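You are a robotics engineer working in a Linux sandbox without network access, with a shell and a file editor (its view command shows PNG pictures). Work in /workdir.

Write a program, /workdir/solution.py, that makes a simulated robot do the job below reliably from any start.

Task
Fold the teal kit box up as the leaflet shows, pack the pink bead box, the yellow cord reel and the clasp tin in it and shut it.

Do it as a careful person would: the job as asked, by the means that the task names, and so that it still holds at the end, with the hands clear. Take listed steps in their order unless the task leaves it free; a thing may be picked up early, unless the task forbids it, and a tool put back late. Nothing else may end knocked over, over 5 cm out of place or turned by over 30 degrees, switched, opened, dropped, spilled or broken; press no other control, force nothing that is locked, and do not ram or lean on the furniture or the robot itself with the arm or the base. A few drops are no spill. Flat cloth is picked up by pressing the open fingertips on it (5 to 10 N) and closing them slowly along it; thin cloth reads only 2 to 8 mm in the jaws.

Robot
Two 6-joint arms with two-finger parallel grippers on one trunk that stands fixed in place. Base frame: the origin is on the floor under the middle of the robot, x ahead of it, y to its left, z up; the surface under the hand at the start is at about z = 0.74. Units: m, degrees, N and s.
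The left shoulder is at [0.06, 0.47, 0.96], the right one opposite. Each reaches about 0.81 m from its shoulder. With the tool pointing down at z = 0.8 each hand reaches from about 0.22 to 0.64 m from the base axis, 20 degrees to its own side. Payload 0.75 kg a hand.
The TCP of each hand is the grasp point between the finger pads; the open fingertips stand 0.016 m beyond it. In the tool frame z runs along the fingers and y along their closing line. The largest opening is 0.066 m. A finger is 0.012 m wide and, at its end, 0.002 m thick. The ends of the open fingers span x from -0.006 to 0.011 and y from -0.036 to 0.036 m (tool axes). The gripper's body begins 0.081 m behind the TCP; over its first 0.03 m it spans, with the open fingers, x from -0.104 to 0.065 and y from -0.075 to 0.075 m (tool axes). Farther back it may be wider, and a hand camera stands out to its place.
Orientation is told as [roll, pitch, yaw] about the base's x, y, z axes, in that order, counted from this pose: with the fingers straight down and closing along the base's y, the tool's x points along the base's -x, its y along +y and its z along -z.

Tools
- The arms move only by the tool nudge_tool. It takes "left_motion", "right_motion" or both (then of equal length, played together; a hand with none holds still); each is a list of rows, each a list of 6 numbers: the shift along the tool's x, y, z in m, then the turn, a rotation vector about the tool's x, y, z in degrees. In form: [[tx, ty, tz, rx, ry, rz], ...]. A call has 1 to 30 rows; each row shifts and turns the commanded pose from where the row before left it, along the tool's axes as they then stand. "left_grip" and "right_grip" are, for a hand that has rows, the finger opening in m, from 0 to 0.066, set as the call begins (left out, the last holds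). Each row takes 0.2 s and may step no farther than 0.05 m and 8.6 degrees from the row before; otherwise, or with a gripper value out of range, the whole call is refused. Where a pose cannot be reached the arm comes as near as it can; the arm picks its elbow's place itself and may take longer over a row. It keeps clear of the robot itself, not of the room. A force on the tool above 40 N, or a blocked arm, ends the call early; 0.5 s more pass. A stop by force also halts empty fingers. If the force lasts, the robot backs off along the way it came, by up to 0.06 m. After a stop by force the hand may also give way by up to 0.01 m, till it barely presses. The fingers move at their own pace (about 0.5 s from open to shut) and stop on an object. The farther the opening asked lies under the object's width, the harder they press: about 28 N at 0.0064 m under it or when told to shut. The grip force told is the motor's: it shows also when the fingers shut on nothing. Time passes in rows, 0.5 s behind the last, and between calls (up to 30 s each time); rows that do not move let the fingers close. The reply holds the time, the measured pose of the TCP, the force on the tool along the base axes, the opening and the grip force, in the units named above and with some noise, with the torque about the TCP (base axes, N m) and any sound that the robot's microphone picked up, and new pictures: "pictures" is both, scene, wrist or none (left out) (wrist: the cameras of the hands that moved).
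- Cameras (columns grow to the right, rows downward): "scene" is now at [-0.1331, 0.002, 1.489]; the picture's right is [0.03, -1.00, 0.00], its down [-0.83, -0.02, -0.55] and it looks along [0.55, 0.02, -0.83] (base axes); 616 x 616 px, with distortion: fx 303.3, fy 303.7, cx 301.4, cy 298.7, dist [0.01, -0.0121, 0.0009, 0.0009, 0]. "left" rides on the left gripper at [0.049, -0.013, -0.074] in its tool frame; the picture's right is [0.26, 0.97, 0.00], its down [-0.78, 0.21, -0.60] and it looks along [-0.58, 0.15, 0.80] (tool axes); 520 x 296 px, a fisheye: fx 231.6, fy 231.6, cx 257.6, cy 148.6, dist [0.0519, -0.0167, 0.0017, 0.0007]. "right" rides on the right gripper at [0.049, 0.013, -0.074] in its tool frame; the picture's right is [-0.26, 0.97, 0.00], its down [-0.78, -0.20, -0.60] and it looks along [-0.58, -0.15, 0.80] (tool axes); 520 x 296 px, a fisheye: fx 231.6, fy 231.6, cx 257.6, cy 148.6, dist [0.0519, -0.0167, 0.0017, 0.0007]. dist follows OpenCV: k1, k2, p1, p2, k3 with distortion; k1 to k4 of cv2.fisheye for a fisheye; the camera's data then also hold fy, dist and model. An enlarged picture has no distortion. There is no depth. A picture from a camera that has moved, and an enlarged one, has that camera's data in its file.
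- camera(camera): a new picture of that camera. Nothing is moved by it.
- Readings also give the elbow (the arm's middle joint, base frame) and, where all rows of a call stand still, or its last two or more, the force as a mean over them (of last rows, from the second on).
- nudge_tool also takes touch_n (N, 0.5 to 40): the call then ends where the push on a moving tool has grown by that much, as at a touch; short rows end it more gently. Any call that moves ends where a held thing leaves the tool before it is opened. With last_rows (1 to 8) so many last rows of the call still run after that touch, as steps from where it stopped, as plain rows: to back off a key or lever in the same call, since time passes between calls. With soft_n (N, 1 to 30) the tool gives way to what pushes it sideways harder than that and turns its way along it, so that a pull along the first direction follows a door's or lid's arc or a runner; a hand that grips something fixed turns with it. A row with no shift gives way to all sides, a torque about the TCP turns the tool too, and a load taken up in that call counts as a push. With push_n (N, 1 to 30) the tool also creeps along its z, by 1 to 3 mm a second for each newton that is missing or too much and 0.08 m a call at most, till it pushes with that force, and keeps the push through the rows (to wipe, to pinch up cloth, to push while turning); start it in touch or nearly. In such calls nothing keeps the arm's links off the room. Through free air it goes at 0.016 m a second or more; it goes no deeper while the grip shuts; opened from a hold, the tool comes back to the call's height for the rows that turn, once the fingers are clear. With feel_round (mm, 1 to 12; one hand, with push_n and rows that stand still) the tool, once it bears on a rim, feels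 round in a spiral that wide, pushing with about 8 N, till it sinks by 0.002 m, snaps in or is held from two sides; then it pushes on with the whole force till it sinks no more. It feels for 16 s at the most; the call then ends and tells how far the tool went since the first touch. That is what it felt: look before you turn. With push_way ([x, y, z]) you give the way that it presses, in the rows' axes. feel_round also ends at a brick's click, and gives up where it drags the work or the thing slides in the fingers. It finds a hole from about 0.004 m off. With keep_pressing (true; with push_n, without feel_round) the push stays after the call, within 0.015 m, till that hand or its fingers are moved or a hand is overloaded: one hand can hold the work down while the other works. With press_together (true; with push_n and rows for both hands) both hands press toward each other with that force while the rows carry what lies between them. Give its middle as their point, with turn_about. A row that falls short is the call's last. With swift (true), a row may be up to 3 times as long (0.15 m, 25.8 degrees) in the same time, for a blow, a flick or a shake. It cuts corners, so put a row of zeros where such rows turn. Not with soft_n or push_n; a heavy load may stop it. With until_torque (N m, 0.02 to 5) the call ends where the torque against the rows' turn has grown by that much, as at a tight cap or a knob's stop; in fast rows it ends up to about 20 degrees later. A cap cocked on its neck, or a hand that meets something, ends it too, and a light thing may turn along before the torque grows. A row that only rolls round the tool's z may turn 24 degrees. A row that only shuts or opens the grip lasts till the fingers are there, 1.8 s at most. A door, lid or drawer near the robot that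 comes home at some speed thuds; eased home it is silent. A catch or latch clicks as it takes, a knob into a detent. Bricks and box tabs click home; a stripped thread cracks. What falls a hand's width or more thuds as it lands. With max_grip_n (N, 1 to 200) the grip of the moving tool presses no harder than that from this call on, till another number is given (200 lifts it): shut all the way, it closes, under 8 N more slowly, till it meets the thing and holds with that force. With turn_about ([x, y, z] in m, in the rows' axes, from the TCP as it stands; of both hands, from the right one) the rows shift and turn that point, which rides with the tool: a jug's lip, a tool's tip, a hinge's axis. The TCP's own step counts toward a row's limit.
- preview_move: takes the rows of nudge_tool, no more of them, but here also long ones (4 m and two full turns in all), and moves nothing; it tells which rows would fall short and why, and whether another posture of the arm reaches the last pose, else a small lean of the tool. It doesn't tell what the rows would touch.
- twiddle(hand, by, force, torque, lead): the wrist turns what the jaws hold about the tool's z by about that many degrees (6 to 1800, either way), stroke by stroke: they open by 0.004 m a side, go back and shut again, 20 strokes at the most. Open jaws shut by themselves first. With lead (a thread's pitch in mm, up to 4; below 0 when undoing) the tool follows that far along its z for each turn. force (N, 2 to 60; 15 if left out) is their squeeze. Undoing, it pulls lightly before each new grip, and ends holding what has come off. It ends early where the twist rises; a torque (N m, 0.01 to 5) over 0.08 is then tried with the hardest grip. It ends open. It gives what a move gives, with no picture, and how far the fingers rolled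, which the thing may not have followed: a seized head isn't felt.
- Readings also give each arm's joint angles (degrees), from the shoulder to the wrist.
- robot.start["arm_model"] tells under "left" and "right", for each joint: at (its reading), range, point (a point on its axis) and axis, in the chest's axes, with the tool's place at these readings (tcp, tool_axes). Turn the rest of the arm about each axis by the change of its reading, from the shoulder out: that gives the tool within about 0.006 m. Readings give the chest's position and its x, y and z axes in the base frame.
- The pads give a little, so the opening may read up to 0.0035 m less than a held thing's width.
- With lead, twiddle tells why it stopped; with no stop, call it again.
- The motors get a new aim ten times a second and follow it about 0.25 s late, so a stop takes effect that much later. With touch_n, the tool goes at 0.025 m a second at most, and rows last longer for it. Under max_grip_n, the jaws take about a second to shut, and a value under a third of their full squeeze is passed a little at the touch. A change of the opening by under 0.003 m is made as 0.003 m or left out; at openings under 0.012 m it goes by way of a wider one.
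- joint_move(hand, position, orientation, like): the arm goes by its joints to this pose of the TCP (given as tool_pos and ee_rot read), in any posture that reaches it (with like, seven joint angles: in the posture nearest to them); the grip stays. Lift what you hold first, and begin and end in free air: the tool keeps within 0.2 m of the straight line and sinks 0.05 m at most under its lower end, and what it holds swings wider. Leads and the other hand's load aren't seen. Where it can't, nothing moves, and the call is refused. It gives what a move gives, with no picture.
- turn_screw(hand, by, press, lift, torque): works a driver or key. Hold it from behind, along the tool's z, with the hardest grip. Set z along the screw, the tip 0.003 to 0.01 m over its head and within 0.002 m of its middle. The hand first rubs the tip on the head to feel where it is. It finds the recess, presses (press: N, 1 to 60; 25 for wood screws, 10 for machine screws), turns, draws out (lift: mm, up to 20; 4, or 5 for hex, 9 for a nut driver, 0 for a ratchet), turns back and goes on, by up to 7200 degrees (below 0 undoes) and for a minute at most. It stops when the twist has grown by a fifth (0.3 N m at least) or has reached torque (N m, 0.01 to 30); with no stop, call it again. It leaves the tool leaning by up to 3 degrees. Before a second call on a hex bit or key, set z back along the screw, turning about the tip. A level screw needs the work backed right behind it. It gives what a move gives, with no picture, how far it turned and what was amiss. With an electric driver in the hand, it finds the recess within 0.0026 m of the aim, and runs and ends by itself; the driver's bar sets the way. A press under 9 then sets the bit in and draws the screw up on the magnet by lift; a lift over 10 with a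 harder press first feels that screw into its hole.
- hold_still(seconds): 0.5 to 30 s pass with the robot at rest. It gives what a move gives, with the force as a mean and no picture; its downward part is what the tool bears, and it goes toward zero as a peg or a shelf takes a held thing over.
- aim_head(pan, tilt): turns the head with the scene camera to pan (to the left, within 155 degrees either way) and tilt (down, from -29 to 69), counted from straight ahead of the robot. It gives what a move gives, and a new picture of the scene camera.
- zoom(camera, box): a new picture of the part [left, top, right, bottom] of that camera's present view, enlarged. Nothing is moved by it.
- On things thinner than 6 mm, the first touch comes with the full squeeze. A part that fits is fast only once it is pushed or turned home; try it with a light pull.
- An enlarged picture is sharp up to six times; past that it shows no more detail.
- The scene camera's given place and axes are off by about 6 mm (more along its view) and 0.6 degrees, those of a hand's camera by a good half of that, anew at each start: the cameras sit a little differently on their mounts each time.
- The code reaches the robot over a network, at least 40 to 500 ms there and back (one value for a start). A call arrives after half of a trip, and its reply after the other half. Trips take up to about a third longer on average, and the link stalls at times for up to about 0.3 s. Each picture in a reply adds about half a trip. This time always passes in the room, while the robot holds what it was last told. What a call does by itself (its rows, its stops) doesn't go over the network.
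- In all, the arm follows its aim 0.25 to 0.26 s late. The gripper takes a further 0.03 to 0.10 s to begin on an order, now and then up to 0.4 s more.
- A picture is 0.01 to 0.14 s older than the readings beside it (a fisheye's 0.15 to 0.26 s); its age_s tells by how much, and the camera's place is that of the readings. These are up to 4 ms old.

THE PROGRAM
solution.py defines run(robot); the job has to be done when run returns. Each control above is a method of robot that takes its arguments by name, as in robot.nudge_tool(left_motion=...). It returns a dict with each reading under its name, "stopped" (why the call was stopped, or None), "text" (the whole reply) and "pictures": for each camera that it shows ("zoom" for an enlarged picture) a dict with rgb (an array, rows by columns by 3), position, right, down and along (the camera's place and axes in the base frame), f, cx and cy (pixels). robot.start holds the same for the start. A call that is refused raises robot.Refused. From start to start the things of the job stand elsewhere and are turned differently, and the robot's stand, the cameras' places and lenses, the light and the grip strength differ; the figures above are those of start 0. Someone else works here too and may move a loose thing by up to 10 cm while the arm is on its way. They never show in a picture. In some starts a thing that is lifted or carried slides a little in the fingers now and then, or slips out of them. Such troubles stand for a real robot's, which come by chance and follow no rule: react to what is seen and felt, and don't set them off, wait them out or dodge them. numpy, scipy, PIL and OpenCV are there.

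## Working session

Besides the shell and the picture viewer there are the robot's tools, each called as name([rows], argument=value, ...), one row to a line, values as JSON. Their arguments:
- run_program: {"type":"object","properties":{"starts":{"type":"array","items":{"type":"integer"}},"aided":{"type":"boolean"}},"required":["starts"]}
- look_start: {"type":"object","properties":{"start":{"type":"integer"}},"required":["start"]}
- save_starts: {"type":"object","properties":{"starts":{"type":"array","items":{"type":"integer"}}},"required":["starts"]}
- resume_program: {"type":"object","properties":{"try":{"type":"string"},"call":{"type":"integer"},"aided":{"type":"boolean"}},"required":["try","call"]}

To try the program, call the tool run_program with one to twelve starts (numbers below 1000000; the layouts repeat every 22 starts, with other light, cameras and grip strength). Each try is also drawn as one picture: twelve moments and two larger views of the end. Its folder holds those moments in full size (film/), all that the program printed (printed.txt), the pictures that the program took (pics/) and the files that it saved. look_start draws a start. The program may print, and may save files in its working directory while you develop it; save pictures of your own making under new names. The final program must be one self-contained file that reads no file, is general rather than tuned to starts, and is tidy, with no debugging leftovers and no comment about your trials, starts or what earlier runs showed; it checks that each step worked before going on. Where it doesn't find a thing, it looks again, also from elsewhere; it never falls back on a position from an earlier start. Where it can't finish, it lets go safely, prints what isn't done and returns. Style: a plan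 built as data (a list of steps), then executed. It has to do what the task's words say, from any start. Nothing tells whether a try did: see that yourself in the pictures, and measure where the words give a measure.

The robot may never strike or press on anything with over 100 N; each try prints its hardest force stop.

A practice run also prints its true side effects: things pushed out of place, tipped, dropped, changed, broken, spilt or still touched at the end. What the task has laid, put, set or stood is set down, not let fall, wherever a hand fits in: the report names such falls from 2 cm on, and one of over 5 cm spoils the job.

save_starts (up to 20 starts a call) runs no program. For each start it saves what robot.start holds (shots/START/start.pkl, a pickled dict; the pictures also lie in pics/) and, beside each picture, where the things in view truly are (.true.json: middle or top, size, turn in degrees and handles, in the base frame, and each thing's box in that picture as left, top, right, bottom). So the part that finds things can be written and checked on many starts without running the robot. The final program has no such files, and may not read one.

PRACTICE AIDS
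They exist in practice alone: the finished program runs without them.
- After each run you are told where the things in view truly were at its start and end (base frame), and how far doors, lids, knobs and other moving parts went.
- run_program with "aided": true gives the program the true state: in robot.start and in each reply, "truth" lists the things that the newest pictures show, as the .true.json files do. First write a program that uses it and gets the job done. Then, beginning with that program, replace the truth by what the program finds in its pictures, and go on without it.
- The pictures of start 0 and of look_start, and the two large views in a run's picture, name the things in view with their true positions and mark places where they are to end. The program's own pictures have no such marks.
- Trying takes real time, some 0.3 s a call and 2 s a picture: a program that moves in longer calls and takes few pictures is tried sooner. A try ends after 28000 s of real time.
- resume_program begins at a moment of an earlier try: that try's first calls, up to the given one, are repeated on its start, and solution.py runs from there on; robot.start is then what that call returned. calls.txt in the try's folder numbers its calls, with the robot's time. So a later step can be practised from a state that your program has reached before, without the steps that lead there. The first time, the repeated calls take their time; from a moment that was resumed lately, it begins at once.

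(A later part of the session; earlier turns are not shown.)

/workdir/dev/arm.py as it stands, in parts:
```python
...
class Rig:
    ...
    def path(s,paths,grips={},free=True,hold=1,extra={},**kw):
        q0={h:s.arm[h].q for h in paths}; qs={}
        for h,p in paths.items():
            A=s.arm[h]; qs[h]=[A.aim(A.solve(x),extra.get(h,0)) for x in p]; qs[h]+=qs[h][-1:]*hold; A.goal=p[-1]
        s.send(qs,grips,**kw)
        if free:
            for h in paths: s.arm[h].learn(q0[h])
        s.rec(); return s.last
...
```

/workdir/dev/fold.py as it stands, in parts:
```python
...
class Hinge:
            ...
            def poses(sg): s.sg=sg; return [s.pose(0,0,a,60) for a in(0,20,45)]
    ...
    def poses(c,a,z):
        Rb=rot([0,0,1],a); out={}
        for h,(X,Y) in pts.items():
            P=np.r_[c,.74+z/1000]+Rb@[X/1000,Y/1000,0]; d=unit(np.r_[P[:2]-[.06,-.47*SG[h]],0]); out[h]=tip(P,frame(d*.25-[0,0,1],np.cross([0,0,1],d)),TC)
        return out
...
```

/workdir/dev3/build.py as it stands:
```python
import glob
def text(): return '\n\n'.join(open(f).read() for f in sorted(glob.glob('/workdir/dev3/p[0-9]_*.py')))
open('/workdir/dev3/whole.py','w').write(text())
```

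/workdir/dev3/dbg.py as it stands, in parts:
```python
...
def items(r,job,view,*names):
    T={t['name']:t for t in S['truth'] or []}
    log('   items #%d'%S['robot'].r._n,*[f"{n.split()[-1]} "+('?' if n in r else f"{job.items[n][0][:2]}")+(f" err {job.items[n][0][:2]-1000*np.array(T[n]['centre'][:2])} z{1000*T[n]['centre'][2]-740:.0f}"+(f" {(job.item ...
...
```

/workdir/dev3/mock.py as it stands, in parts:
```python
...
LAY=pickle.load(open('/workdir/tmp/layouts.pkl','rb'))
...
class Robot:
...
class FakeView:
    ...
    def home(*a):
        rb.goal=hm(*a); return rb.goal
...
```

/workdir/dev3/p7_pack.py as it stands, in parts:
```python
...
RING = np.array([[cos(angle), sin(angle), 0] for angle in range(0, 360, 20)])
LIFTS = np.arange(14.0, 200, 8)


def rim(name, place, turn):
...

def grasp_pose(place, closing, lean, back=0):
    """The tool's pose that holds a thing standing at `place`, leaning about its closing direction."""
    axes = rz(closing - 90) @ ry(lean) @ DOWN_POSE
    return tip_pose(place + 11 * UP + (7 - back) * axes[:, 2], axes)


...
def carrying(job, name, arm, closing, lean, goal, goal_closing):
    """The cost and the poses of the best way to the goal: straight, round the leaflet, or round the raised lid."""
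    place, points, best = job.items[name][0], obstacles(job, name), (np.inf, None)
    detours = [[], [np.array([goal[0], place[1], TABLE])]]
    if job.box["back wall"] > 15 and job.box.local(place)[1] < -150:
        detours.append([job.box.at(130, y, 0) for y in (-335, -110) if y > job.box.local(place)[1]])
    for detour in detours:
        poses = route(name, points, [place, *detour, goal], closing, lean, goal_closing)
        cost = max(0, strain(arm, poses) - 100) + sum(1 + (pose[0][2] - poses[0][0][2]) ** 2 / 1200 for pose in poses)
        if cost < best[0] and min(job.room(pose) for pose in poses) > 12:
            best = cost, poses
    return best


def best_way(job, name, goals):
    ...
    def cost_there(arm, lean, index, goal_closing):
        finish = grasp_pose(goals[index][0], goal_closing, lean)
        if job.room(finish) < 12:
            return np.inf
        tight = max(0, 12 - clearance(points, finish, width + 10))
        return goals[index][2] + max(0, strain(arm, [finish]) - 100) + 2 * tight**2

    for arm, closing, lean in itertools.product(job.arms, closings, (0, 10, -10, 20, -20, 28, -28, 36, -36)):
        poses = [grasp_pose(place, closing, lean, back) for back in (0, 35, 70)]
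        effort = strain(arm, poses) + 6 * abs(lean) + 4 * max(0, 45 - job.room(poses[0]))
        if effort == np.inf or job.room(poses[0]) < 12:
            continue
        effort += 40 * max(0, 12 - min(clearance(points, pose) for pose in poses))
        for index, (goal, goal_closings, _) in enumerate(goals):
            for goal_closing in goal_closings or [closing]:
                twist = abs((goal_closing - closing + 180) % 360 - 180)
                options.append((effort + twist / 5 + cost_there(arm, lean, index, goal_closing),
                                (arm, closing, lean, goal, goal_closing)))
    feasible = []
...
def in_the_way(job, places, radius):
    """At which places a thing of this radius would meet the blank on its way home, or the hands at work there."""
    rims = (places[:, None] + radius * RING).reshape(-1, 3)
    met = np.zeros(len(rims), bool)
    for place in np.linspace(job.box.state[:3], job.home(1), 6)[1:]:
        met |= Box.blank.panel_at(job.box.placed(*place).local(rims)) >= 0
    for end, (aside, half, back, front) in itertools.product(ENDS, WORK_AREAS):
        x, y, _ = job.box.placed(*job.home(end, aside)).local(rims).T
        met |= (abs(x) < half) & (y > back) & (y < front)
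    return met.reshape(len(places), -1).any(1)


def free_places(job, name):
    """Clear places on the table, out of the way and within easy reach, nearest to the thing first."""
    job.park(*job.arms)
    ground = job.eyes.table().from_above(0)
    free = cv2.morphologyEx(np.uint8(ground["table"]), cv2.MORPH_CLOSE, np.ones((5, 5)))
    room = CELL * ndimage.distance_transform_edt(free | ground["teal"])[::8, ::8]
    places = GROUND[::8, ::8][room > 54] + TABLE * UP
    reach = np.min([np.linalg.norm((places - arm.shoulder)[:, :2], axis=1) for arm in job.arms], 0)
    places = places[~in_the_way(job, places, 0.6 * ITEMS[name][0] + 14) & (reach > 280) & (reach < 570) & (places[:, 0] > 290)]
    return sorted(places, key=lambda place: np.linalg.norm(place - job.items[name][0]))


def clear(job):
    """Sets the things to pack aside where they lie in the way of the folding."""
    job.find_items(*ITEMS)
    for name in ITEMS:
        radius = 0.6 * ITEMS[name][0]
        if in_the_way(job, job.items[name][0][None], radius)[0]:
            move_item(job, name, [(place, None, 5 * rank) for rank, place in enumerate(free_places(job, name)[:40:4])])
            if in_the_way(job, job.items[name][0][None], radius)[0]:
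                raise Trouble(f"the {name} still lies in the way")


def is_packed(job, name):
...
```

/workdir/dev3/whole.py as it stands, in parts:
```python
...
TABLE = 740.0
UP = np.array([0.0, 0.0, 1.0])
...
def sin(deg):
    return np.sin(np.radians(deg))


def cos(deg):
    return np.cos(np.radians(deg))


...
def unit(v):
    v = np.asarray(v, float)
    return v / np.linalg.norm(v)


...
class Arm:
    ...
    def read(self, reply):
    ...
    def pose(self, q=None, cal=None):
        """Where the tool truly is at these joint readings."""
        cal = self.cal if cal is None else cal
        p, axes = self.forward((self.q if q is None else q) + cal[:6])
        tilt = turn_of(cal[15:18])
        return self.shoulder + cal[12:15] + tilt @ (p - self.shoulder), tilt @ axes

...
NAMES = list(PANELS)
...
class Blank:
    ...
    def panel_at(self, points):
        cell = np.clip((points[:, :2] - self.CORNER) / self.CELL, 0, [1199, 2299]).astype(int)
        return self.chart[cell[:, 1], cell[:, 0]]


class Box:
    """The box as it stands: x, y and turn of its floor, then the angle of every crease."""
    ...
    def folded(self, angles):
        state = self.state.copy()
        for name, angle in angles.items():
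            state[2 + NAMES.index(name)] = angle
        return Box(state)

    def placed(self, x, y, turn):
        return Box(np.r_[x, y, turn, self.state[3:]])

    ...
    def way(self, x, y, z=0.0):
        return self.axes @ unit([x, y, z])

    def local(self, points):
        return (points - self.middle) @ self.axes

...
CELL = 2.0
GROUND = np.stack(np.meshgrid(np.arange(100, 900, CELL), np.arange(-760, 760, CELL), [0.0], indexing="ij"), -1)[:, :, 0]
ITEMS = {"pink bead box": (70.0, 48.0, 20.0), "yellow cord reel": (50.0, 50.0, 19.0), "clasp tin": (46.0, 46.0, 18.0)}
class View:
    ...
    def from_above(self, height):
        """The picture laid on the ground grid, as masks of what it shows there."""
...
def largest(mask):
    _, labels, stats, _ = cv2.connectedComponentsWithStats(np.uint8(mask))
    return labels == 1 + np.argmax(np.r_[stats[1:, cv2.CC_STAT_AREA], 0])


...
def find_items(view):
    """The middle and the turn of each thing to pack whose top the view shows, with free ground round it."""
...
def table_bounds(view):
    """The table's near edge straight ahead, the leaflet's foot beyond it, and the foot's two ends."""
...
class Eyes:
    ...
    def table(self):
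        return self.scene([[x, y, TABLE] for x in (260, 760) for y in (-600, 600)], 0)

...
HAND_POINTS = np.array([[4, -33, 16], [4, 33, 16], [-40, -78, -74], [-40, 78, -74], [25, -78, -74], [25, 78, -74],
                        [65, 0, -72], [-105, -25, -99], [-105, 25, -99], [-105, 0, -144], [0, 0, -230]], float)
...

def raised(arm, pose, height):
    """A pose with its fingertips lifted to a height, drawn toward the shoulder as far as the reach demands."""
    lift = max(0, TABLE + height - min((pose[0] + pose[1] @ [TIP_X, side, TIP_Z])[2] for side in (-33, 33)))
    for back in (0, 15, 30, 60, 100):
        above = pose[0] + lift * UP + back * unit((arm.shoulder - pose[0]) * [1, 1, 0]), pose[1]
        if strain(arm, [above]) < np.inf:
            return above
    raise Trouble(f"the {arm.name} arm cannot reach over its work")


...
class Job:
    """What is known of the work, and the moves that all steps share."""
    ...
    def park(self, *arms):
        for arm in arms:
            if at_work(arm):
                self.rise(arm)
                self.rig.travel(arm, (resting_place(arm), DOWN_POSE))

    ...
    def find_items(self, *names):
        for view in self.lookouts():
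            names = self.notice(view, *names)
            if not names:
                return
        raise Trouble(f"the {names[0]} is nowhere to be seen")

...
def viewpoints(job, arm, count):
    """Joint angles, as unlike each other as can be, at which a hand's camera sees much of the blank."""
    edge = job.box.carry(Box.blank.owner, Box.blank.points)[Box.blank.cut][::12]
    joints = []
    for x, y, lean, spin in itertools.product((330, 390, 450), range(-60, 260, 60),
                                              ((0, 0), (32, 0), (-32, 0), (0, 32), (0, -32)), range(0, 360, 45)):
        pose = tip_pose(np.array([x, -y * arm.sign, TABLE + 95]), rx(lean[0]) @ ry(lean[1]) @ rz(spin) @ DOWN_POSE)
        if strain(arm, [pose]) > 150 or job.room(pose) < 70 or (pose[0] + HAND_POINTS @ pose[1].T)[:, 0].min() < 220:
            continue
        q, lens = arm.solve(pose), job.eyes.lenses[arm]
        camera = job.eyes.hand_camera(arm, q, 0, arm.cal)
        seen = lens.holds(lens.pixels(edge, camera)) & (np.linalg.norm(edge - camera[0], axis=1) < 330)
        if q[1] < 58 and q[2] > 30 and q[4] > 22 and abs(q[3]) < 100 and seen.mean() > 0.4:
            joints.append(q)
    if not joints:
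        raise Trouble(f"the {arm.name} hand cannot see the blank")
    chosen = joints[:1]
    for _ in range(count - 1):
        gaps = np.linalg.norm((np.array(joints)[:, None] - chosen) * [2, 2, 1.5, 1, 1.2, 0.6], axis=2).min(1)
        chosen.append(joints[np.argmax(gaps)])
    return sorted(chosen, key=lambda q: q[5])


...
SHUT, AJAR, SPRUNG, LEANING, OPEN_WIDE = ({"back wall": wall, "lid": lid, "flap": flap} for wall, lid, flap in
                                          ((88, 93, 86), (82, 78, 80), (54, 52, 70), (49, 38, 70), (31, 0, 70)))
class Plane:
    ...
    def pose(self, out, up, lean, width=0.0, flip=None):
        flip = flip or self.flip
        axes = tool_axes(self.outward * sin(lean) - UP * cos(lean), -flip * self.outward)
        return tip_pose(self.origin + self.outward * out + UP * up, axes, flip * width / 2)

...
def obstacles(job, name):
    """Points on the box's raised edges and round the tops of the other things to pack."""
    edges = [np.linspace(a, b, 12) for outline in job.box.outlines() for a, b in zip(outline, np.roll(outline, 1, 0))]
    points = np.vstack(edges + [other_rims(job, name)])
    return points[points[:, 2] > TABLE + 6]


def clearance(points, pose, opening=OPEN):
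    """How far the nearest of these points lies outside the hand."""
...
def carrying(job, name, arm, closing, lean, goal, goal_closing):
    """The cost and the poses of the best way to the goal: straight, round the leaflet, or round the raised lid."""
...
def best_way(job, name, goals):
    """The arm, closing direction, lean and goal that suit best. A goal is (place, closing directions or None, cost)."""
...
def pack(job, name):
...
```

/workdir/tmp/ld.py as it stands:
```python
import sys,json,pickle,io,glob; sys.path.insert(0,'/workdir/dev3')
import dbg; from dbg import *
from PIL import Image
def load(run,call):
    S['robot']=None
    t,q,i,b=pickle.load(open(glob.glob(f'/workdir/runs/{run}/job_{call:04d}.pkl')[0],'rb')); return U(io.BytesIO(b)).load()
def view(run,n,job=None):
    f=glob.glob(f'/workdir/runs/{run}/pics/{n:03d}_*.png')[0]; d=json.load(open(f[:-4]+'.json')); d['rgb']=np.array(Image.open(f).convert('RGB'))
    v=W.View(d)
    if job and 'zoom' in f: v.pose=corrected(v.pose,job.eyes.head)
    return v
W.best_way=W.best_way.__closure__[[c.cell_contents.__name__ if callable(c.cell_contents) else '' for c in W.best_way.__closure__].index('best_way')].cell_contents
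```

View /workdir/tmp/a.png

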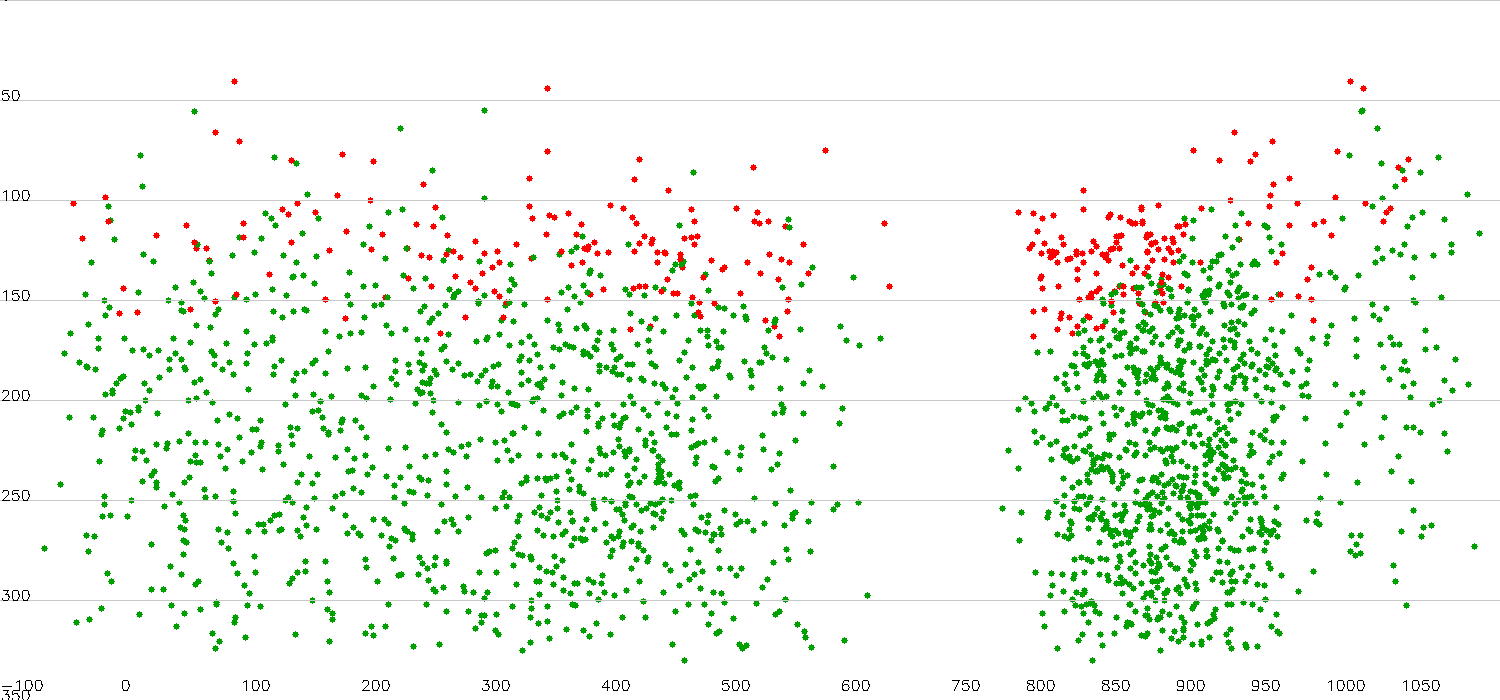

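```bash
cd /workdir && cat > tmp/e.py <<'E'
import sys; sys.path.insert(0,'dev'); from sub import sub
sub('p5','''def raised(arm, pose, height):''','''def rearmost(pose):
    """How far ahead of the robot's middle the whole hand keeps in this pose."""
    return (pose[0] + HAND_POINTS @ pose[1].T)[:, 0].min()


def raised(arm, pose, height):''')
sub('p5','(pose[0] + HAND_POINTS @ pose[1].T)[:, 0].min() < 220','rearmost(pose) < 220')
sub('p7','''LIFTS = np.arange(14.0, 200, 8)
''','''LIFTS = np.arange(14.0, 200, 8)
TRUNK = 176.0  # a hand that reaches farther back than this may meet the robot
''')
sub('p7','''def grasp_pose(''','''def fits(job, poses):
    """Whether the hand keeps clear of the leaflet and the robot in all these poses."""
    return all(job.room(pose) > 12 and rearmost(pose) > TRUNK for pose in poses)


def grasp_pose(''')
sub('p7','and min(job.room(pose) for pose in poses) > 12:','and fits(job, poses):')
sub('p7','if job.room(finish) < 12:','if not fits(job, [finish]):')
sub('p7','if effort == np.inf or job.room(poses[0]) < 12:','if effort == np.inf or not fits(job, poses):')
old=open('dev3/p7_pack.py').read(); a=old.index('def free_places'); b=old.index('def clear(job)')
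sub('p7',old[a:b],'''def free_places(job, name):
    """Goals on the table for a thing: out of the way, and as near, roomy and easy to reach as can be."""
    job.park(*job.arms)
    ground = job.eyes.table().from_above(0)
    free = cv2.morphologyEx(np.uint8(ground["table"]), cv2.MORPH_CLOSE, np.ones((5, 5)))
    here, radius = job.items[name][0], 0.6 * ITEMS[name][0]
    room = CELL * ndimage.distance_transform_edt(free | ground["teal"])[::6, ::6].ravel()
    places = GROUND[::6, ::6].reshape(-1, 3) + TABLE * UP
    arm = min(job.arms, key=lambda arm: np.linalg.norm(arm.shoulder - here))
    reach = np.linalg.norm((places - arm.shoulder)[:, :2], axis=1)
    usable = (room > radius + 6) & (abs(reach - 440) < 180) & (places[:, 0] > 270)
    usable[usable] = ~in_the_way(job, places[usable], radius + 5)
    places, room, reach = places[usable], room[usable], reach[usable]
    costs = (np.linalg.norm(places - here, axis=1) / 5 + 3 * np.maximum(0, 56 - room)
             + np.maximum(0, abs(reach - 440) - 110) + 30 * in_the_way(job, places, radius + 14))
    goals = []
    for index in np.argsort(costs):
        if len(goals) < 10 and all(np.linalg.norm(places[index] - goal[0]) > 30 for goal in goals):
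            goals.append((places[index], None, costs[index]))
    return goals


''')
sub('p7','[(place, None, 5 * rank) for rank, place in enumerate(free_places(job, name)[:40:4])]','free_places(job, name)')
sub('p7','return met.reshape(len(places), -1).any(1)','return met.reshape(-1, len(RING)).any(1)')
E
python3 tmp/e.py && python3 dev3/build.py
cat > tmp/tables.py <<'E'
from ld import *
T={}
for d in sorted(glob.glob('/workdir/runs/079_*')+glob.glob('/workdir/runs/083_*')+glob.glob('/workdir/runs/094_*')):
    n=int(d.split('start')[1])%22; f=sorted(glob.glob(d+'/pics/00*_zoom.png'))[0]; v=view(d.split('/')[-1],int(f.split('/')[-1][:3]))
    g=v.from_above(0); m=np.uint8(g['table']|g['teal'])
    for k,(p,t) in find_items(v).items(): m|=np.uint8(np.linalg.norm((GROUND-p-unit((p-v.pose[0])*[1,1,0])*8)[...,:2],axis=2)<.6*ITEMS[k][0]+14)
    m=largest(cv2.morphologyEx(m,cv2.MORPH_CLOSE,np.ones((5,5)))); T[n]=m,table_bounds(v)
for n in sorted(T):
    m=T[n][0]; y=GROUND[0,:,1][m[150]]; x=GROUND[:,0,0]; print(n,y[[0,-1]],x[m[:,380+210]][[0,-1]],x[m[:,380-220]][[0,-1]],T[n][1])
pickle.dump(T,open('/workdir/tmp/tables.pkl','wb'))
E
cd tmp; python3 tables.py
```

```text
0 [-650.  528.] [256. 836.] [252. 828.] (np.float64(254.0), np.float64(606.0), array([-294.,  132.]))
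1 [-632.  588.] [220. 794.] [220. 794.] (np.float64(222.0), np.float64(588.0), array([-266.,  170.]))
2 [-562.  636.] [240. 812.] [246. 820.] (np.float64(236.0), np.float64(566.0), array([-276.,  152.]))
3 [-574.  634.] [242. 824.] [248. 828.] (np.float64(244.0), np.float64(604.0), array([-196.,  236.]))
4 [-522.  656.] [256. 836.] [262. 848.] (np.float64(260.0), np.float64(624.0), array([-154.,  272.]))
5 [-650.  478.] [302. 882.] [300. 860.] (np.float64(302.0), np.float64(674.0), array([-390.,   38.]))
6 [-628.  578.] [308. 898.] [304. 884.] (np.float64(306.0), np.float64(678.0), array([-296.,  134.]))
7 [-546.  648.] [292. 866.] [306. 878.] (np.float64(300.0), np.float64(672.0), array([-182.,  242.]))
8 [-640.  588.] [294. 890.] [304. 898.] (np.float64(300.0), np.float64(670.0), array([-274.,  160.]))
9 [-510.  658.] [220. 788.] [214. 776.] (np.float64(220.0), np.float64(566.0), array([-128.,  304.]))
10 [-630.  586.] [258. 846.] [248. 832.] (np.float64(254.0), np.float64(618.0), array([-258.,  176.]))
11 [-650.  544.] [252. 842.] [258. 852.] (np.float64(256.0), np.float64(634.0), array([-246.,  188.]))
12 [-648.  484.] [214. 782.] [226. 764.] (np.float64(220.0), np.float64(568.0), array([-382.,   54.]))
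13 [-528.  658.] [254. 842.] [242. 826.] (np.float64(250.0), np.float64(614.0), array([-190.,  244.]))
14 [-632.  592.] [314. 898.] [300. 888.] (np.float64(308.0), np.float64(666.0), array([-286.,  148.]))
15 [-630.  604.] [228. 814.] [230. 812.] (np.float64(230.0), np.float64(588.0), array([-276.,  168.]))
16 [-534.  658.] [300. 882.] [296. 882.] (np.float64(298.0), np.float64(658.0), array([-130.,  300.]))
17 [-650.  488.] [242. 822.] [260. 838.] (np.float64(252.0), np.float64(622.0), array([-358.,   72.]))
18 [-630.  582.] [264. 856.] [270. 862.] (np.float64(268.0), np.float64(638.0), array([-140.,  292.]))
19 [-650.  520.] [222. 742.] [218. 738.] (np.float64(222.0), np.float64(536.0), array([-330.,  106.]))
20 [-616.  602.] [256. 848.] [264. 852.] (np.float64(260.0), np.float64(628.0), array([-302.,  132.]))
21 [-572.  632.] [302. 886.] [304. 890.] (np.float64(304.0), np.float64(672.0), array([-214.,  216.]))
```

```bash
cd /workdir && cat > tmp/clearmc.py <<'E'
import sys,os; os.environ['OMP_NUM_THREADS']='1'; sys.path.insert(0,'/workdir/dev3')
import mock; from mock import *
import multiprocessing as mp, types
T=pickle.load(open('/workdir/tmp/tables.pkl','rb'))
def one(a):
    n,seed=a; rng=np.random.default_rng(seed*100+n); L=LAY[n]; rb=Robot(n); rb.aim_head=lambda **k:rb.start; job=Job(rb)
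    mask,(job.near,job.foot,job.ends)=T[n]; job.box=job.box.placed(*L['box']); job.front_arm,job.back_arm=sorted(job.arms,key=lambda arm:arm.sign*job.box.way(0,1)[1])
    D=CELL*ndimage.distance_transform_edt(mask); I={k:(p*[1,1,0]+TABLE*UP,t) for k,(p,t) in L['items'].items()}
    for k in [list(I)[seed%3]]*(seed>0)+list(I)*(seed>5):
        p=I[k][0]; r=.6*ITEMS[k][0]
        for _ in range(300):
            h=rng.uniform(0,360); q=p+rng.uniform(30,100 if seed<=5 else 60)*np.array([cos(h),sin(h),0]); c=((q-GROUND[0,0])/CELL).astype(int)
            if D[c[0],c[1]]>r+5 and (Box.blank.panel_at(job.box.local(q+(r+10)*RING))<0).all() and all(np.linalg.norm(q-v[0])>80 for j,v in I.items() if j!=k) and min(np.linalg.norm((q-a.shoulder)[:2]) for a in job.arms)<660: I[k]=q,rng.uniform(0,180); break
    job.items=dict(I); job.find_items=job.look=job.park=lambda *a:0; out=[]
    def table():
        m=mask.copy()
        for k,(p,t) in job.items.items(): m&=np.linalg.norm((GROUND-p-unit((p-[-130,0,0])*[1,1,0])*8)[...,:2],axis=2)>.55*ITEMS[k][0]+4
        return types.SimpleNamespace(from_above=lambda h:{'table':m,'teal':m&False})
    job.eyes.table=table; stage=['c']
    def mv(job,name,goals):
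        t=time.time(); bw=best_way(job,name,goals); pts=obstacles(job,name); cw=carrying(job,name,*bw)[1]; job.items[name]=(bw[3]*[1,1,0]+TABLE*UP,bw[4]-90)
        out.append((stage[0]+name.split()[-1],'F' if bw[0] is job.front_arm else 'B',bw[2],tuple(job.box.local(bw[3])[:2].round().astype(int).tolist()) if stage[0]=='p' else (),clearance(pts,cw[0]),clearance(pts,cw[-1],ITEMS[name][1]+10),time.time()-t))
    W.move_item=mv
    try:
        clear(job); stage[0]='p'
        job.box=job.box.folded({**{k:90 for k in NAMES[1:]},**OPEN_WIDE}); job.box=job.box.placed(*(job.home()+rng.uniform(-1,1,3)*[10,10,3])+[0,6*-job.front_arm.sign,0])
        for name in ITEMS: pack(job,name)
    except Trouble as e: print(n,seed,stage[0],e,[np.r_[v[0][:2],v[1]] for v in job.items.values()],job.foot,job.ends,flush=True)
    return out
if __name__=='__main__':
    R=sum(mp.Pool(2).map(one,[(n,s) for n in range(22) for s in range(int(sys.argv[1]),int(sys.argv[2]))],1),[]); import collections
    G=collections.defaultdict(list)
    for r in R: G[r[0],r[1],r[3]].append((abs(r[2]),)+r[4:])
    for k,g in sorted(G.items()): g=np.array(g); print(k,len(g),'lean mean/max %.0f/%.0f  gaps min %.0f/%.0f med %.0f  t %.1f'%(g[:,0].mean(),g[:,0].max(),g[:,1].min(),g[:,2].min(),np.median(g[:,2]),g[:,3].max()))
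E
time python3 tmp/clearmc.py 0 8
```

```text
('cbox', 'B', ()) 6 lean mean/max 0/0  gaps min 99/73 med 99  t 0.1
('cbox', 'F', ()) 137 lean mean/max 1/20  gaps min 20/19 med 73  t 0.1
('creel', 'F', ()) 71 lean mean/max 0/0  gaps min 18/23 med 64  t 0.4
('ctin', 'B', ()) 80 lean mean/max 0/0  gaps min 99/99 med 99  t 0.4
('ctin', 'F', ()) 8 lean mean/max 0/0  gaps min 99/99 med 99  t 0.4
('pbox', 'B', (-38, 10)) 3 lean mean/max 10/10  gaps min 96/17 med 17  t 1.0
('pbox', 'B', (-28, 14)) 5 lean mean/max 20/20  gaps min 34/13 med 13  t 1.0
('pbox', 'F', (-28, 14)) 168 lean mean/max 0/28  gaps min 18/4 med 19  t 0.9
('preel', 'B', (-32, -46)) 1 lean mean/max 10/10  gaps min 44/6 med 6  t 0.6
('preel', 'B', (44, 10)) 7 lean mean/max 25/28  gaps min 15/3 med 3  t 0.9
('preel', 'F', (-32, -46)) 2 lean mean/max 23/36  gaps min 25/1 med 4  t 0.5
('preel', 'F', (44, 10)) 166 lean mean/max 4/28  gaps min 37/4 med 22  t 0.8
('ptin', 'B', (-32, -46)) 165 lean mean/max 0/10  gaps min 40/7 med 9  t 0.9
('ptin', 'B', (0, -46)) 1 lean mean/max 28/28  gaps min 99/3 med 3  t 0.8
('ptin', 'B', (34, -46)) 2 lean mean/max 10/10  gaps min 99/6 med 6  t 0.6
('ptin', 'F', (-32, -46)) 7 lean mean/max 0/0  gaps min 99/5 med 5  t 0.5
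('ptin', 'F', (44, 10)) 1 lean mean/max 0/0  gaps min 99/22 med 22  t 0.5
real	3m0.799s
user	5m56.570s
sys	0m1.278s
```

```bash
cd /workdir && cat dev3/p6_fold.py
```

```text
SHUT, AJAR, SPRUNG, LEANING, OPEN_WIDE = ({"back wall": wall, "lid": lid, "flap": flap} for wall, lid, flap in
                                          ((88, 93, 86), (82, 78, 80), (54, 52, 70), (49, 38, 70), (31, 0, 70)))


class Plane:
    """Poses of a hand whose fingers close across a crease.

    Each is told by the inner fingertip's place (out from the crease, up from the table),
    the hand's lean toward the box, and the opening."""

    def __init__(self, job, arm, origin, outward, leans):
        self.job, self.arm, self.origin, self.outward = job, arm, origin, outward
        self.flip = min((1, -1), key=lambda flip: strain(arm, [self.pose(0, 0, lean, 60, flip) for lean in leans]))

    def pose(self, out, up, lean, width=0.0, flip=None):
        flip = flip or self.flip
        axes = tool_axes(self.outward * sin(lean) - UP * cos(lean), -flip * self.outward)
        return tip_pose(self.origin + self.outward * out + UP * up, axes, flip * width / 2)

    def go(self, *points, **options):
        self.job.rig.move(self.arm, [self.pose(*point) for point in points], **options)

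    def check(self, point, complaint):
        if self.arm.pose()[0][2] > self.pose(*point)[0][2] + 8:
            raise Trouble(complaint)


def along(*legs):
    """The end of a chain of (length, angle) legs that starts at a crease, out from it and up from the table."""
    return np.array([0, THICK / 2]) + sum(length * np.array([cos(angle), sin(angle)]) for length, angle in legs)


def on_inner_wall(wall, top, inner, reach, off=1.5):
    return along((WALL, wall), (TOP, wall + top), (reach, wall + top + inner), (off, wall + top + inner - 90))


def on_lid(wall, lid, reach, off=1.5):
    return along((SIDE, wall), (reach, wall + lid), (off, wall + lid - 90))


def on_flap(lid, flap, reach, off):
    return along((SIDE, 90), (LID, 90 - lid), (reach, 90 - lid - flap), (off, 180 - lid - flap))


def planted_at(length, angle):
    """Where the inner fingertip stands so that the outer one just clears a panel's edge."""
    return np.clip(length * cos(angle) + 1.5 * sin(angle) + 5 - OPEN, -length, -4)


def stroke_legs(length, angle, start, lean, peak):
    """The legs of one stroke at a crease: (lean, opening) pairs, how far to squeeze past them, and how hard."""
    planted, depth = planted_at(length, angle), max(0, length * sin(angle) - 3)
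    last_depth = min(depth, length + planted * sin(lean) - 2.5)

    def width(now):
        sunk = depth + (last_depth - depth) * now / lean
        rise = -planted * sin(now) + 1.5 * cos(now) + sunk
        return np.sqrt(max(length**2 - rise**2, 0)) - planted * cos(now) - 1.5 * sin(now) - 0.12 * sunk

    if angle < 31:
        leans = np.linspace(start, lean, int((lean - start) / (3.5 if angle < 18 else 4.7)) + 1)[1:]
        closing = [(start, opening) for opening in np.linspace(OPEN, width(0) - 2, 4)]
        return [(closing + [(now, width(now) - 2) for now in leans], 5 if angle < 18 else 7, 7)]
    legs = [([(now, width(now)) for now in lean * np.linspace(first, last, 5)[1:]], 2, 10)
            for first, last in ((0, 0.4), (0.4, 0.75), (0.75, 1))]
    left = 180 - (peak if angle > 58 else 90 + lean)
    final = (1.5 - 1.5 * cos(left) - planted * sin(left)) / sin(lean + left)
    openings = np.linspace(width(lean), final, int(max(width(lean) - final, 0) / 11) + 2)
    return legs + [([(lean, (wide + narrow) / 2), (lean, narrow)], 1, 30 if angle > 58 else 12)
                   for wide, narrow in zip(openings, openings[1:])]


def stroke(job, plane, length, angle, start, lean, peak, homing):
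    """One fingertip holds the card down while the other levers the panel over; the panel springs part way back."""
    arm, planted, push = plane.arm, planted_at(length, angle), 19 if angle < 31 else 17
    job.rig.settle(arm, plane.pose(planted, 10, start, OPEN), grip=OPEN)
    plane.go((planted, THICK, start, OPEN), step=3, rest=0)
    plane.go((planted, THICK, start, OPEN), force=-push * UP, rest=0)
    plane.origin = plane.origin + UP * np.clip(arm.tip(plane.flip * OPEN / 2)[2] - TABLE - THICK, -5, 0)
    if np.linalg.norm(homing) > 6:
        homing = homing * min(1, 20 / np.linalg.norm(homing))
        plane.origin = plane.origin + np.r_[homing, 0]
        job.box = job.box.placed(*(job.box.middle[:2] + homing), job.box.turn)
        plane.go((planted, THICK, start, OPEN), force=-push * UP, step=6, rest=0)
    for points, squeeze, hardest in stroke_legs(length, angle, start, lean, peak):
        down = -UP @ plane.pose(0, 0, points[len(points) // 2][0])[1]
        plane.go(*[(planted, THICK, *point) for point in points], force=-push * UP, rest=0, push_n=push,
                 push_way=down.tolist(), grip=points[-1][1] - squeeze, max_grip_n=hardest)
        if arm.opening > points[-1][1] + 6:
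            break
    hold = 8 if angle < 18 else 13
    light, first = push + hold - max(hold, arm.force[2]), min(OPEN, arm.opening + 4)
    for opening in np.linspace(first, OPEN, int((73 - first) / 9) + 1):
        plane.go((planted, THICK, lean, opening), force=-light * UP, grip=opening, rest=0)
        light -= 0.6 * np.clip(arm.force[2] + 2 - hold, -3, 8)
    clear = max(25, length * sin(min(90, angle + 30)) + 15)
    plane.go((planted, 12, lean, OPEN), (planted, clear, lean, OPEN), grip=OPEN, rest=0)


def crease(job, panel, role, place, length, enough, peak=160, first_lean=23):
    """Bends a panel, stroke by stroke, till it rests at `enough` degrees or more."""
    arm, outward = getattr(job, role), PANELS[panel][2]
    tilts = itertools.cycle((-3, -3.6, -2.4, -4.3, -1.7, -5))
    job.park(*(other for other in job.arms if other is not arm))
    job.look()

    def plane():
        return Plane(job, arm, job.box.at(*place, 0), job.box.way(*outward), (0, 20, 45))

    def look_from_above(highest):
        job.rig.travel(arm, plane().pose(planted_at(length, job.box[panel]), 75, 0, OPEN))
        job.look({panel: (0, min(highest, 100))}, arm)

    def bent():
        """The panel's angle; small ones are hard to see, so they count from how it looked when it was flat."""
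        return max(0, job.box[panel] - job.flat.get(panel, 0) * max(0, 1 - job.box[panel] / 40))

    for count in range(12):
        if bent() >= enough:
            return
        if bent() > enough - 4:
            enough -= 1
        if job.lay(outward[0], 2.5 if count else 1) or not count:
            job.hover(arm, plane().pose(planted_at(length, bent()), 75, 0, OPEN))
            look_from_above(bent() + 55 if panel in job.flat else 12)
            job.flat.setdefault(panel, job.box[panel])
        angle = bent()
        lean = first_lean if angle < 3.5 else 42 if angle <= 58 else 38
        homing = (job.home(outward[0]) - job.box.state[:3])[:2] * (angle >= 5.5)
        stroke(job, plane(), length, angle, next(tilts) if angle < 5.5 else 0, lean, peak, homing)
        look_from_above(angle + 55)
    raise Trouble(f"the {panel} springs back to {job.box[panel]:.0f} degrees")


def press_side(job, arm, peak):
    """Pushes the far side over with a closed finger, well toward the floor, and lets it come back."""
    box = job.box
    axes = min((tool_axes(-UP, box.way(flip, 0)) for flip in (1, -1)), key=lambda axes: axes[:, 0] @ box.way(0, 1))

    def pose(angle, off=2.0):
        out, up = along((44, angle), (off, angle - 90))
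        return tip_pose(box.at(HALF + out, 55, up), axes)

    onward = box.way(-sin(peak), 0, cos(peak))
    job.approach(arm, pose(box["far side"], 18), 0)
    job.rig.move(arm, [pose(angle) for angle in np.linspace(box["far side"], peak, 7)], step=8, rest=0)
    for push in range(3, 28, 3):
        job.rig.move(arm, [pose(peak)], force=push * onward)
        if (pose(peak)[0] - arm.pose()[0]) @ onward < 0.7:
            break
    job.rig.move(arm, [pose(angle, off) for angle, off in ((145, 2), (130, 4), (110, 8), (90, 14), (85, 20))], step=10)
    job.rise(arm)


def set_far_side(job):
    """Over-bends the far side till it stands upright by itself, so that its ear will lie low under the wall's top."""
    job.look()
    job.lay(1, 1.5)
    job.park(job.front_arm)
    job.hold(job.back_arm, -110, 25)
    job.look()
    for peak in (152.5, 155, 158):
        if job.box["far side"] < 87:
            press_side(job, job.front_arm, peak)
            job.box = job.box.folded({"far front ear": -18, "far back ear": -18})
            job.look({"far side": (60, 100)}, job.front_arm)
    job.park(*job.arms)
    job.look({"far back ear": (-45, 0)})
    if job.box["far side"] < 82:
        raise Trouble("the far side does not stay up")


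def fold_ear(job, arm, ear):
    """Sweeps an ear round, low down, then squeezes it flat against its side so that it stays in."""
    box, (side, _, (_, end), _) = job.box, PANELS[ear]
    way, slope = PANELS[side][2][0], box[side]
    high = 51 * sin(slope) - 12.5
    root, inset = HALF + (high - 1.5) * cos(slope) / sin(slope), (high - 14) * cos(slope) / sin(slope)

    def flipped(flip, inward, outward, up, width, yaw=0):
        frame = box.axes @ rz(-way * end * yaw)
        axes = tool_axes(frame @ [0, -end * sin(30), -cos(30)], frame @ [-way * flip, 0, 0])
        return tip_pose(box.at(way * (root - inward), end * (83.2 + outward), up), axes, flip * width / 2)

    best = min((1, -1), key=lambda flip: strain(arm, [flipped(flip, 0, 38, high, 66), flipped(flip, 38, -38, high, 66)]))
    pose = functools.partial(flipped, best)

    def low(angle, behind=0):
        behind += np.interp(angle, [0, 50, 90], [1, 6, 7])
        reach, yaw = np.interp(angle, [0, 90], [47, 38]), np.interp(angle, [30, 90], [0, 20])
        return pose(reach * sin(angle) - behind * cos(angle) + 30 * cos(yaw) + inset,
                    reach * cos(angle) + behind * sin(angle) + 30 * sin(yaw), 14, 30, yaw)

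    def upper(angle, behind):
        return pose(38 * sin(angle) - behind * cos(angle), 38 * cos(angle) + behind * sin(angle), high, 54)

    first = min(box[ear], 80)
    job.approach(arm, low(first, 15 + inset), 30)
    job.rig.move(arm, [low(angle) for angle in np.linspace(first, 100, 6)], step=9, rest=0)
    job.rig.move(arm, [pose(50, 11, high - 12, 30, 14), pose(40, 8, high, 30)], step=9, rest=0)
    job.rig.move(arm, [upper(90, 7), upper(90, 7), upper(105, 6), upper(120, 5)], step=8, grip=54, rest=0)
    for width, outward in ((40, -20), (26, -30), (15, -36)):
        job.rig.move(arm, [pose(width - 1.5, outward, high, width)], grip=width, step=6)
    for width, outward in ((28, -27), (41, -14), (54, 4)):
        job.rig.move(arm, [pose(width - 1.5, outward, high, width)], grip=width, step=8, rest=0)
    job.rig.move(arm, [pose(46, 8, high, 54), pose(46, 8, 100, 54)])


def fold_ears(job, end, role, holder, y, lean):
    arm, ears = getattr(job, role), [f"{side} {end} ear" for side in ENDS.values()]
    for ear in ears:
        job.look({ear: (-45, 100)})
    job.lay(0, 1.5)
    job.park(arm)
    job.hold(getattr(job, holder), y, lean)
    job.look()
    for ear in ears * 2:
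        if job.box[ear] < 78:
            fold_ear(job, arm, ear)
            job.box = job.box.folded({ear: 88})
            job.look({PANELS[ear][0]: (30, 93)}, arm)
            job.look({ear: (-24, 100)}, arm)
    job.park(arm, getattr(job, holder))
    if min(job.box[ear] for ear in ears) < 78:
        raise Trouble(f"a {end} ear does not stay in")


def brace(job, arm):
    """Grips the near side and holds it upright, as a stop for the front wall."""
    box = job.box
    axes = max((tool_axes(box.way(0, sin(25), -cos(25)), box.way(way, 0)) for way in (1, -1)),
               key=lambda axes: axes[:, 0] @ box.way(0, 1))
    slope = box["near side"]
    leaning, upright = (tip_pose(box.at(-x, -42, 36), axes) for x in (HALF + 36 * cos(slope) / sin(slope), HALF - 3))
    job.approach(arm, leaning, 30)
    job.rig.move(arm, [leaning] * 3, grip=0)
    job.rig.move(arm, [leaning], force=-14 * UP, rest=0)
    job.rig.move(arm, [upright], step=4, force=-14 * UP)
    job.look({"near side": (84, 96)})


def front_plane(job):
    return Plane(job, job.front_arm, job.box.at(0, HALF, 0), job.box.way(0, 1), (0, -20, -45))


def lift_front(job):
    """Swings the front wall up from under the inner wall's edge, and lets it spring back half way."""
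    plane = front_plane(job)
    up = (12, 8, 14), (22, 13, 24), (36, 16, 28), (50, 19, 31), (64, 21, 33), (77, 23, 35), (89, 25, 37)
    back = (76, 20, 32), (62, 15, 25), (48, 10, 18), (36, 4, 10)
    job.approach(plane.arm, plane.pose(122, 14, -38), 0)
    plane.go((120, 4, -38), step=4)
    plane.go((107, 5, -38), *[(*on_inner_wall(*angles, 43), -38) for angles in up], step=9)
    plane.go(*[(*on_inner_wall(*angles, 43), -38) for angles in back], step=12)
    job.box = job.box.folded({"wall top": 8})
    job.look({"front wall": (0, 60), "inner wall": (9, 24)}, plane.arm)
    if job.box["front wall"] < 30:
        raise Trouble("the front wall did not come up")


def lock_front(job):
    """Stands the front wall up, rolls the inner wall over the ears and pushes its tabs home."""
    plane, now = front_plane(job), [job.box[name] for name in ("front wall", "wall top", "inner wall")]
    ready = plane.pose(*on_inner_wall(*now, 11, 22), -38, 30)
    if np.linalg.norm(plane.arm.pose()[0] - ready[0]) > 80:
        job.hover(plane.arm, ready)
    job.rig.settle(plane.arm, ready, grip=30)
    standing = [np.maximum(now, angles) for angles in (now, (60, 13, 18), (75, 15, 19), (91, 22, 24))]
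    plane.go(*[(*on_inner_wall(*angles, 11), -38, 30) for angles in standing], step=7)
    for top, inner, reach in ((45, 28, 11), (70, 30, 12), (88, 34, 14)):
        angles = np.maximum(now, (91, top, inner))
        push = 8 * (UP * cos(angles.sum()) - plane.outward * sin(angles.sum()))
        plane.go((*on_inner_wall(*angles, reach), -38, 30), step=3, force=push)
    for top, inner, reach, lean, outer in ((80, 48, 24, -22, 8), (84, 52, 34, -6, 4), (88, 54, 42, 10, 5)):
        out, up = on_inner_wall(90, top, inner, reach)
        width = (outer - out) / cos(lean)
        plane.go((out, up, lean, width), grip=width, step=4, turn=4)
    for width in (30, 23, 17, 11):
        plane.go((4 - width * cos(10), 18 - width * sin(10), 10, width), grip=width, step=3)
    plane.go(*[(-7, 16, 10, 11)] * 3, grip=0)
    plane.go(*[(-9, 16, -3, 11)] * 3, grip=0, turn=3)
    plane.go(*[(-9, 12, -3, 11)] * 3, force=-20 * UP, grip=0, max_grip_n=10)
    plane.go(*[(-14, 16, 0, 21)] * 2, grip=21)
    plane.go((-36, 14, 0, OPEN), (-36, 100, 0, OPEN), grip=OPEN)


def press_front(job, force):
    """Bears down on the front wall with the flat of a finger; its point could lodge in a crease there."""
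    job.press(job.front_arm, front_plane(job).pose(-18, 54, -58), force, 0)


def roll_front(job):
    if job.box["inner wall"] < 80:
        job.lay(0, 1.5)
        job.park(job.front_arm)
        brace(job, job.back_arm)
        if job.box["front wall"] < 30:
            lift_front(job)
        lock_front(job)
        job.rig.move(job.back_arm, [job.back_arm.pose(job.back_arm.goal)] * 3, grip=25, force=-8 * UP)
        job.park(*job.arms)
    upright = {f"{end} {part}": 90 for end in ENDS.values() for part in ("side", "front ear")}
    job.box = job.box.folded({**upright, "wall top": 90, "inner wall": 90})
    job.look({"front wall": (39, 93)})
    if job.box["front wall"] < 82:
        job.box = job.box.folded({"wall top": 52, "inner wall": 40})
        job.look({"far side": (75, 90), "near side": (75, 90)})
        job.look({"front wall": (30, 75), "inner wall": (9, 70)})
        raise Trouble("the inner wall's tabs did not take")
    job.box = job.box.folded({"front wall": 90})
    for force in (16, 24):
        if job.rig.clicks < len(SLOTS):
            press_front(job, force)
            job.park(job.front_arm)


def lid_plane(job):
    return Plane(job, job.back_arm, job.box.at(0, -HALF, 0), job.box.way(0, -1), (0, -20, -48))


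def nudge_ear(job, way):
    """Pushes a back ear off the back wall, which it would keep from rising."""
    plane = Plane(job, job.back_arm, job.box.at(42 * way, -HALF, 0), job.box.way(0, -1), (0, -30))
    job.approach(plane.arm, plane.pose(38, 20, -30), 0)
    plane.go((-26, 20, -30), (38, 20, -30), step=10)


def lift_by_wing(job):
    """Lifts the lid by its near wing till the back wall's crease leaves room for a finger under it."""
    arm, box = job.back_arm, job.box
    origin, outward = box.at(-82 - 26 * cos(box["near wing"]), -HALF, 0), box.way(0, -1)

    def flipped(flip, angle, up=0):
        out, high = on_lid(0.9 * angle, 0.1 * angle, 64, -26)
        lean = 0.4 * angle - 10
        axes = tool_axes(outward * sin(lean) - UP * cos(lean), box.way(flip, 0))
        return tip_pose(origin + outward * out + UP * (high + up), axes)

    pose = functools.partial(flipped, min((1, -1), key=lambda flip: strain(arm, [flipped(flip, 0), flipped(flip, 50)])))
    job.approach(arm, pose(0), 26)
    job.rig.move(arm, [pose(0)] * 4, grip=0, max_grip_n=10)
    job.rig.move(arm, [pose(angle) for angle in (5, 10, 25, 30, 47, 52)], step=8)
    job.rig.move(arm, [pose(angle) for angle in (40, 30, 22)], step=10)
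    job.rig.move(arm, [pose(22)] * 3, grip=26)
    job.rig.move(arm, [pose(22, 50)])
    job.look({"back wall": (0, 24)}, arm)


def sweep_reach(angle):
    return np.interp(angle, [20, 70, 102], [151, 146, 122])


def stand_lid_up(job, plane, width):
    """Goes under the lid with a finger and swings it up till the back wall stands."""
    wall, lid = job.box["back wall"], job.box["lid"]
    job.approach(plane.arm, plane.pose(*on_lid(wall, lid, 188, 22), -48, width), width)
    plane.go((*on_lid(wall, lid, 152, 22), -48, width))
    bent = max(lid, 0) + 8
    plane.go(*[(*on_lid(angle, bent, sweep_reach(angle + bent)), -48, width) for angle in np.linspace(wall - 3, 92, 9)],
             step=15)


def raise_back(job):
    job.look({"back wall": (0, 45)})
    if job.box["back wall"] > 22:
        return
    job.lay(0, 2)
    job.park(job.back_arm)
    job.hold(job.front_arm, 10, 25)
    for way, side in ENDS.items():
        job.look({f"{side} back ear": (54, 100)})
        if job.box[f"{side} back ear"] < 83:
            nudge_ear(job, way)
            job.box = job.box.folded({f"{side} back ear": 88})
            job.park(job.back_arm)
    if job.box["back wall"] < 8:
        lift_by_wing(job)
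    if job.box["back wall"] < 8:
        raise Trouble("the lid does not stay off the table")
    plane = lid_plane(job)
    stand_lid_up(job, plane, 0)
    plane.go(*[(*on_lid(angle, 0, sweep_reach(angle)), -48) for angle in (85, 75, 65, 55, 45, 35, 22)])
    plane.go((*on_lid(22, 0, 190), -48))
    job.box = job.box.folded({"back wall": 33})
    job.park(*job.arms)
    job.look({"back wall": (0, 45)})
    if job.box["back wall"] <= 22:
        raise Trouble("the back wall did not come up")


def find_lid(job):
    """Looks for the box with its lid in any state; tells whether it lies so low that the sides' top edges show."""
    job.foldings = [SHUT, AJAR, SPRUNG, LEANING, OPEN_WIDE]
    view = job.find_box(16)
    if job.box["lid"] < AJAR["lid"]:
        job.look({"back wall": (24, 66), "lid": (0, 66)})
        return False
    return min(shown(job.box.folded(SHUT), view, f"{end} side") for end in ENDS.values()) > 0.65


def fork(angle):
    """One fingertip on the lid and the other behind the back wall."""
    out, up = on_lid(90, angle, 50)
    return out, up, -np.degrees(np.arccos((1 - out) / 62)), 62


def flap_plane(job):
    return Plane(job, job.front_arm, job.box.at(0, -HALF, 0), job.box.way(0, 1), (0, -20, -45))


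def bring_lid_over(job):
    """With the box held by its front wall, swings the lid over till its wings are inside."""
    press_front(job, 16)
    job.look()
    front, back = flap_plane(job), lid_plane(job)
    if job.box["lid"] < 25:
        stand_lid_up(job, back, 62)
        back.go(*[(*on_lid(90, angle, 36 / sin(angle)), -48, 62) for angle in (20, 26, 34, 46)], step=8)
    else:
        job.approach(back.arm, back.pose(130, 84, -48, 62), 62)
        back.go((-32, 84, -48, 62), step=8)
    for angle in (52, 57, 60):
        job.rig.settle(back.arm, back.pose(*fork(angle)), step=6)
    front.go((157, 65, -58), (190, 72, -52), (221, 72, -45), step=12)


def follow_lid(job):
    """Measures the half shut lid; tells how far the box has slid forward under it."""
    box = job.box.folded({"back wall": 90, "lid": 60})
    view = job.eyes.scene(np.vstack(box.outlines()), 16)

    def setting(numbers):
        return box.placed(*box.at(*numbers[:2], 0)[:2], box.turn + numbers[2]).folded({"lid": numbers[3]}), [view.pose]

    trials = itertools.product([0], range(-8, 17, 2), [0], np.arange(45, 72, 1.5))
    rough = max(trials, key=lambda numbers: agreement(setting(numbers)[0], [view], None))
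    numbers, fits = align([view], setting, rough, np.array([5, 3, 2, 4.0]), (6, 3, 2))
    if fits[0] < 0.38 or numbers[3] < 49:
        raise Trouble("the lid does not come over")
    job.box = setting(numbers)[0]
    return numbers[1]


def tuck_flap(job):
    """One hand lowers the lid and backs its hinge while the other steers the flap in; tells whether it went in."""
    slid = follow_lid(job)
    front, back, lid, flap = flap_plane(job), lid_plane(job), job.box["lid"], job.box["flap"]
    lag = np.clip(60 - lid - 0.6 * slid, -4, 4)
    front.go((*on_flap(lid, flap, 26, 20), -45))
    front.go(*[(*on_flap(lid, angle, 26, 3), -45) for angle in np.linspace(flap, 119, 4)], step=5, force=-3 * front.outward)
    for angle in np.linspace(lid, 79, 7)[1:]:
        back.go(fork(angle + lag), force=-4 * UP - 3 * back.outward)
        front.go((*on_flap(angle, 120, 26, 3), -45), step=5, force=-4 * front.outward - UP)
    job.rig.settle(back.arm, back.pose(*fork(83 + lag)), force=-5 * UP)
    front.go((186, 72, -45), (221, 72, -45), step=12)
    beyond_wall = np.array([job.box.at(x, HALF + 15, SIDE) for x in range(-60, 61, 6)])
    view = job.eyes.scene(beyond_wall, 20)
    if (View.sample(view.teal, view.pixels(beyond_wall)[None]) > 20).mean() < 0.3:
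        return True
    job.rig.settle(back.arm, back.pose(*fork(60)), step=4)
    return False


def take_lid_over(job):
    """The front hand takes over holding the lid down, and the back hand lets go."""
    front = flap_plane(job)
    front.go((188, 114, -45), (148, 114, -45), (148, 92, -45), step=12)
    for height in (80, 66):
        front.go((148, height, -45), step=4, force=-2 * UP)
        front.check((148, height, -45), "the lid catches on a wall")
    out, up, lean, width = fork(79)
    lid_plane(job).go((out + 25, up + 26, lean, width), step=8)


def press_lid(job):
    front = flap_plane(job)
    for height in (66, 58, 53):
        front.go((148, height, -45), step=4, force=-3 * UP)
    front.check((148, 51, -45), "the lid does not go down")
    front.go((148, 75, -45), step=12)


def leave_lid(job):
    """Draws each hand back to its own side, where the lid cannot catch on it if it springs open."""
    for plane, point in ((flap_plane(job), (230, 120, -45)), (lid_plane(job), (205, 100, -48, 62))):
        if at_work(plane.arm):
            with contextlib.suppress(Trouble):
                plane.go(point, step=15)
    job.box = job.box.folded(SPRUNG)
    job.park(job.back_arm, job.front_arm)


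def shut(job):
    if find_lid(job):
        return
    try:
        if job.box["lid"] < AJAR["lid"]:
            bring_lid_over(job)
            if not any(tuck_flap(job) for _ in range(3)):
                raise Trouble("the flap does not go in")
            take_lid_over(job)
        else:
            job.approach(job.front_arm, flap_plane(job).pose(148, 125, -45), 0)
        press_lid(job)
    finally:
        leave_lid(job)
    job.rig.take(job.rig.robot.hold_still(seconds=3))
    if not find_lid(job):
        raise Trouble("the lid does not stay down between the sides")
```

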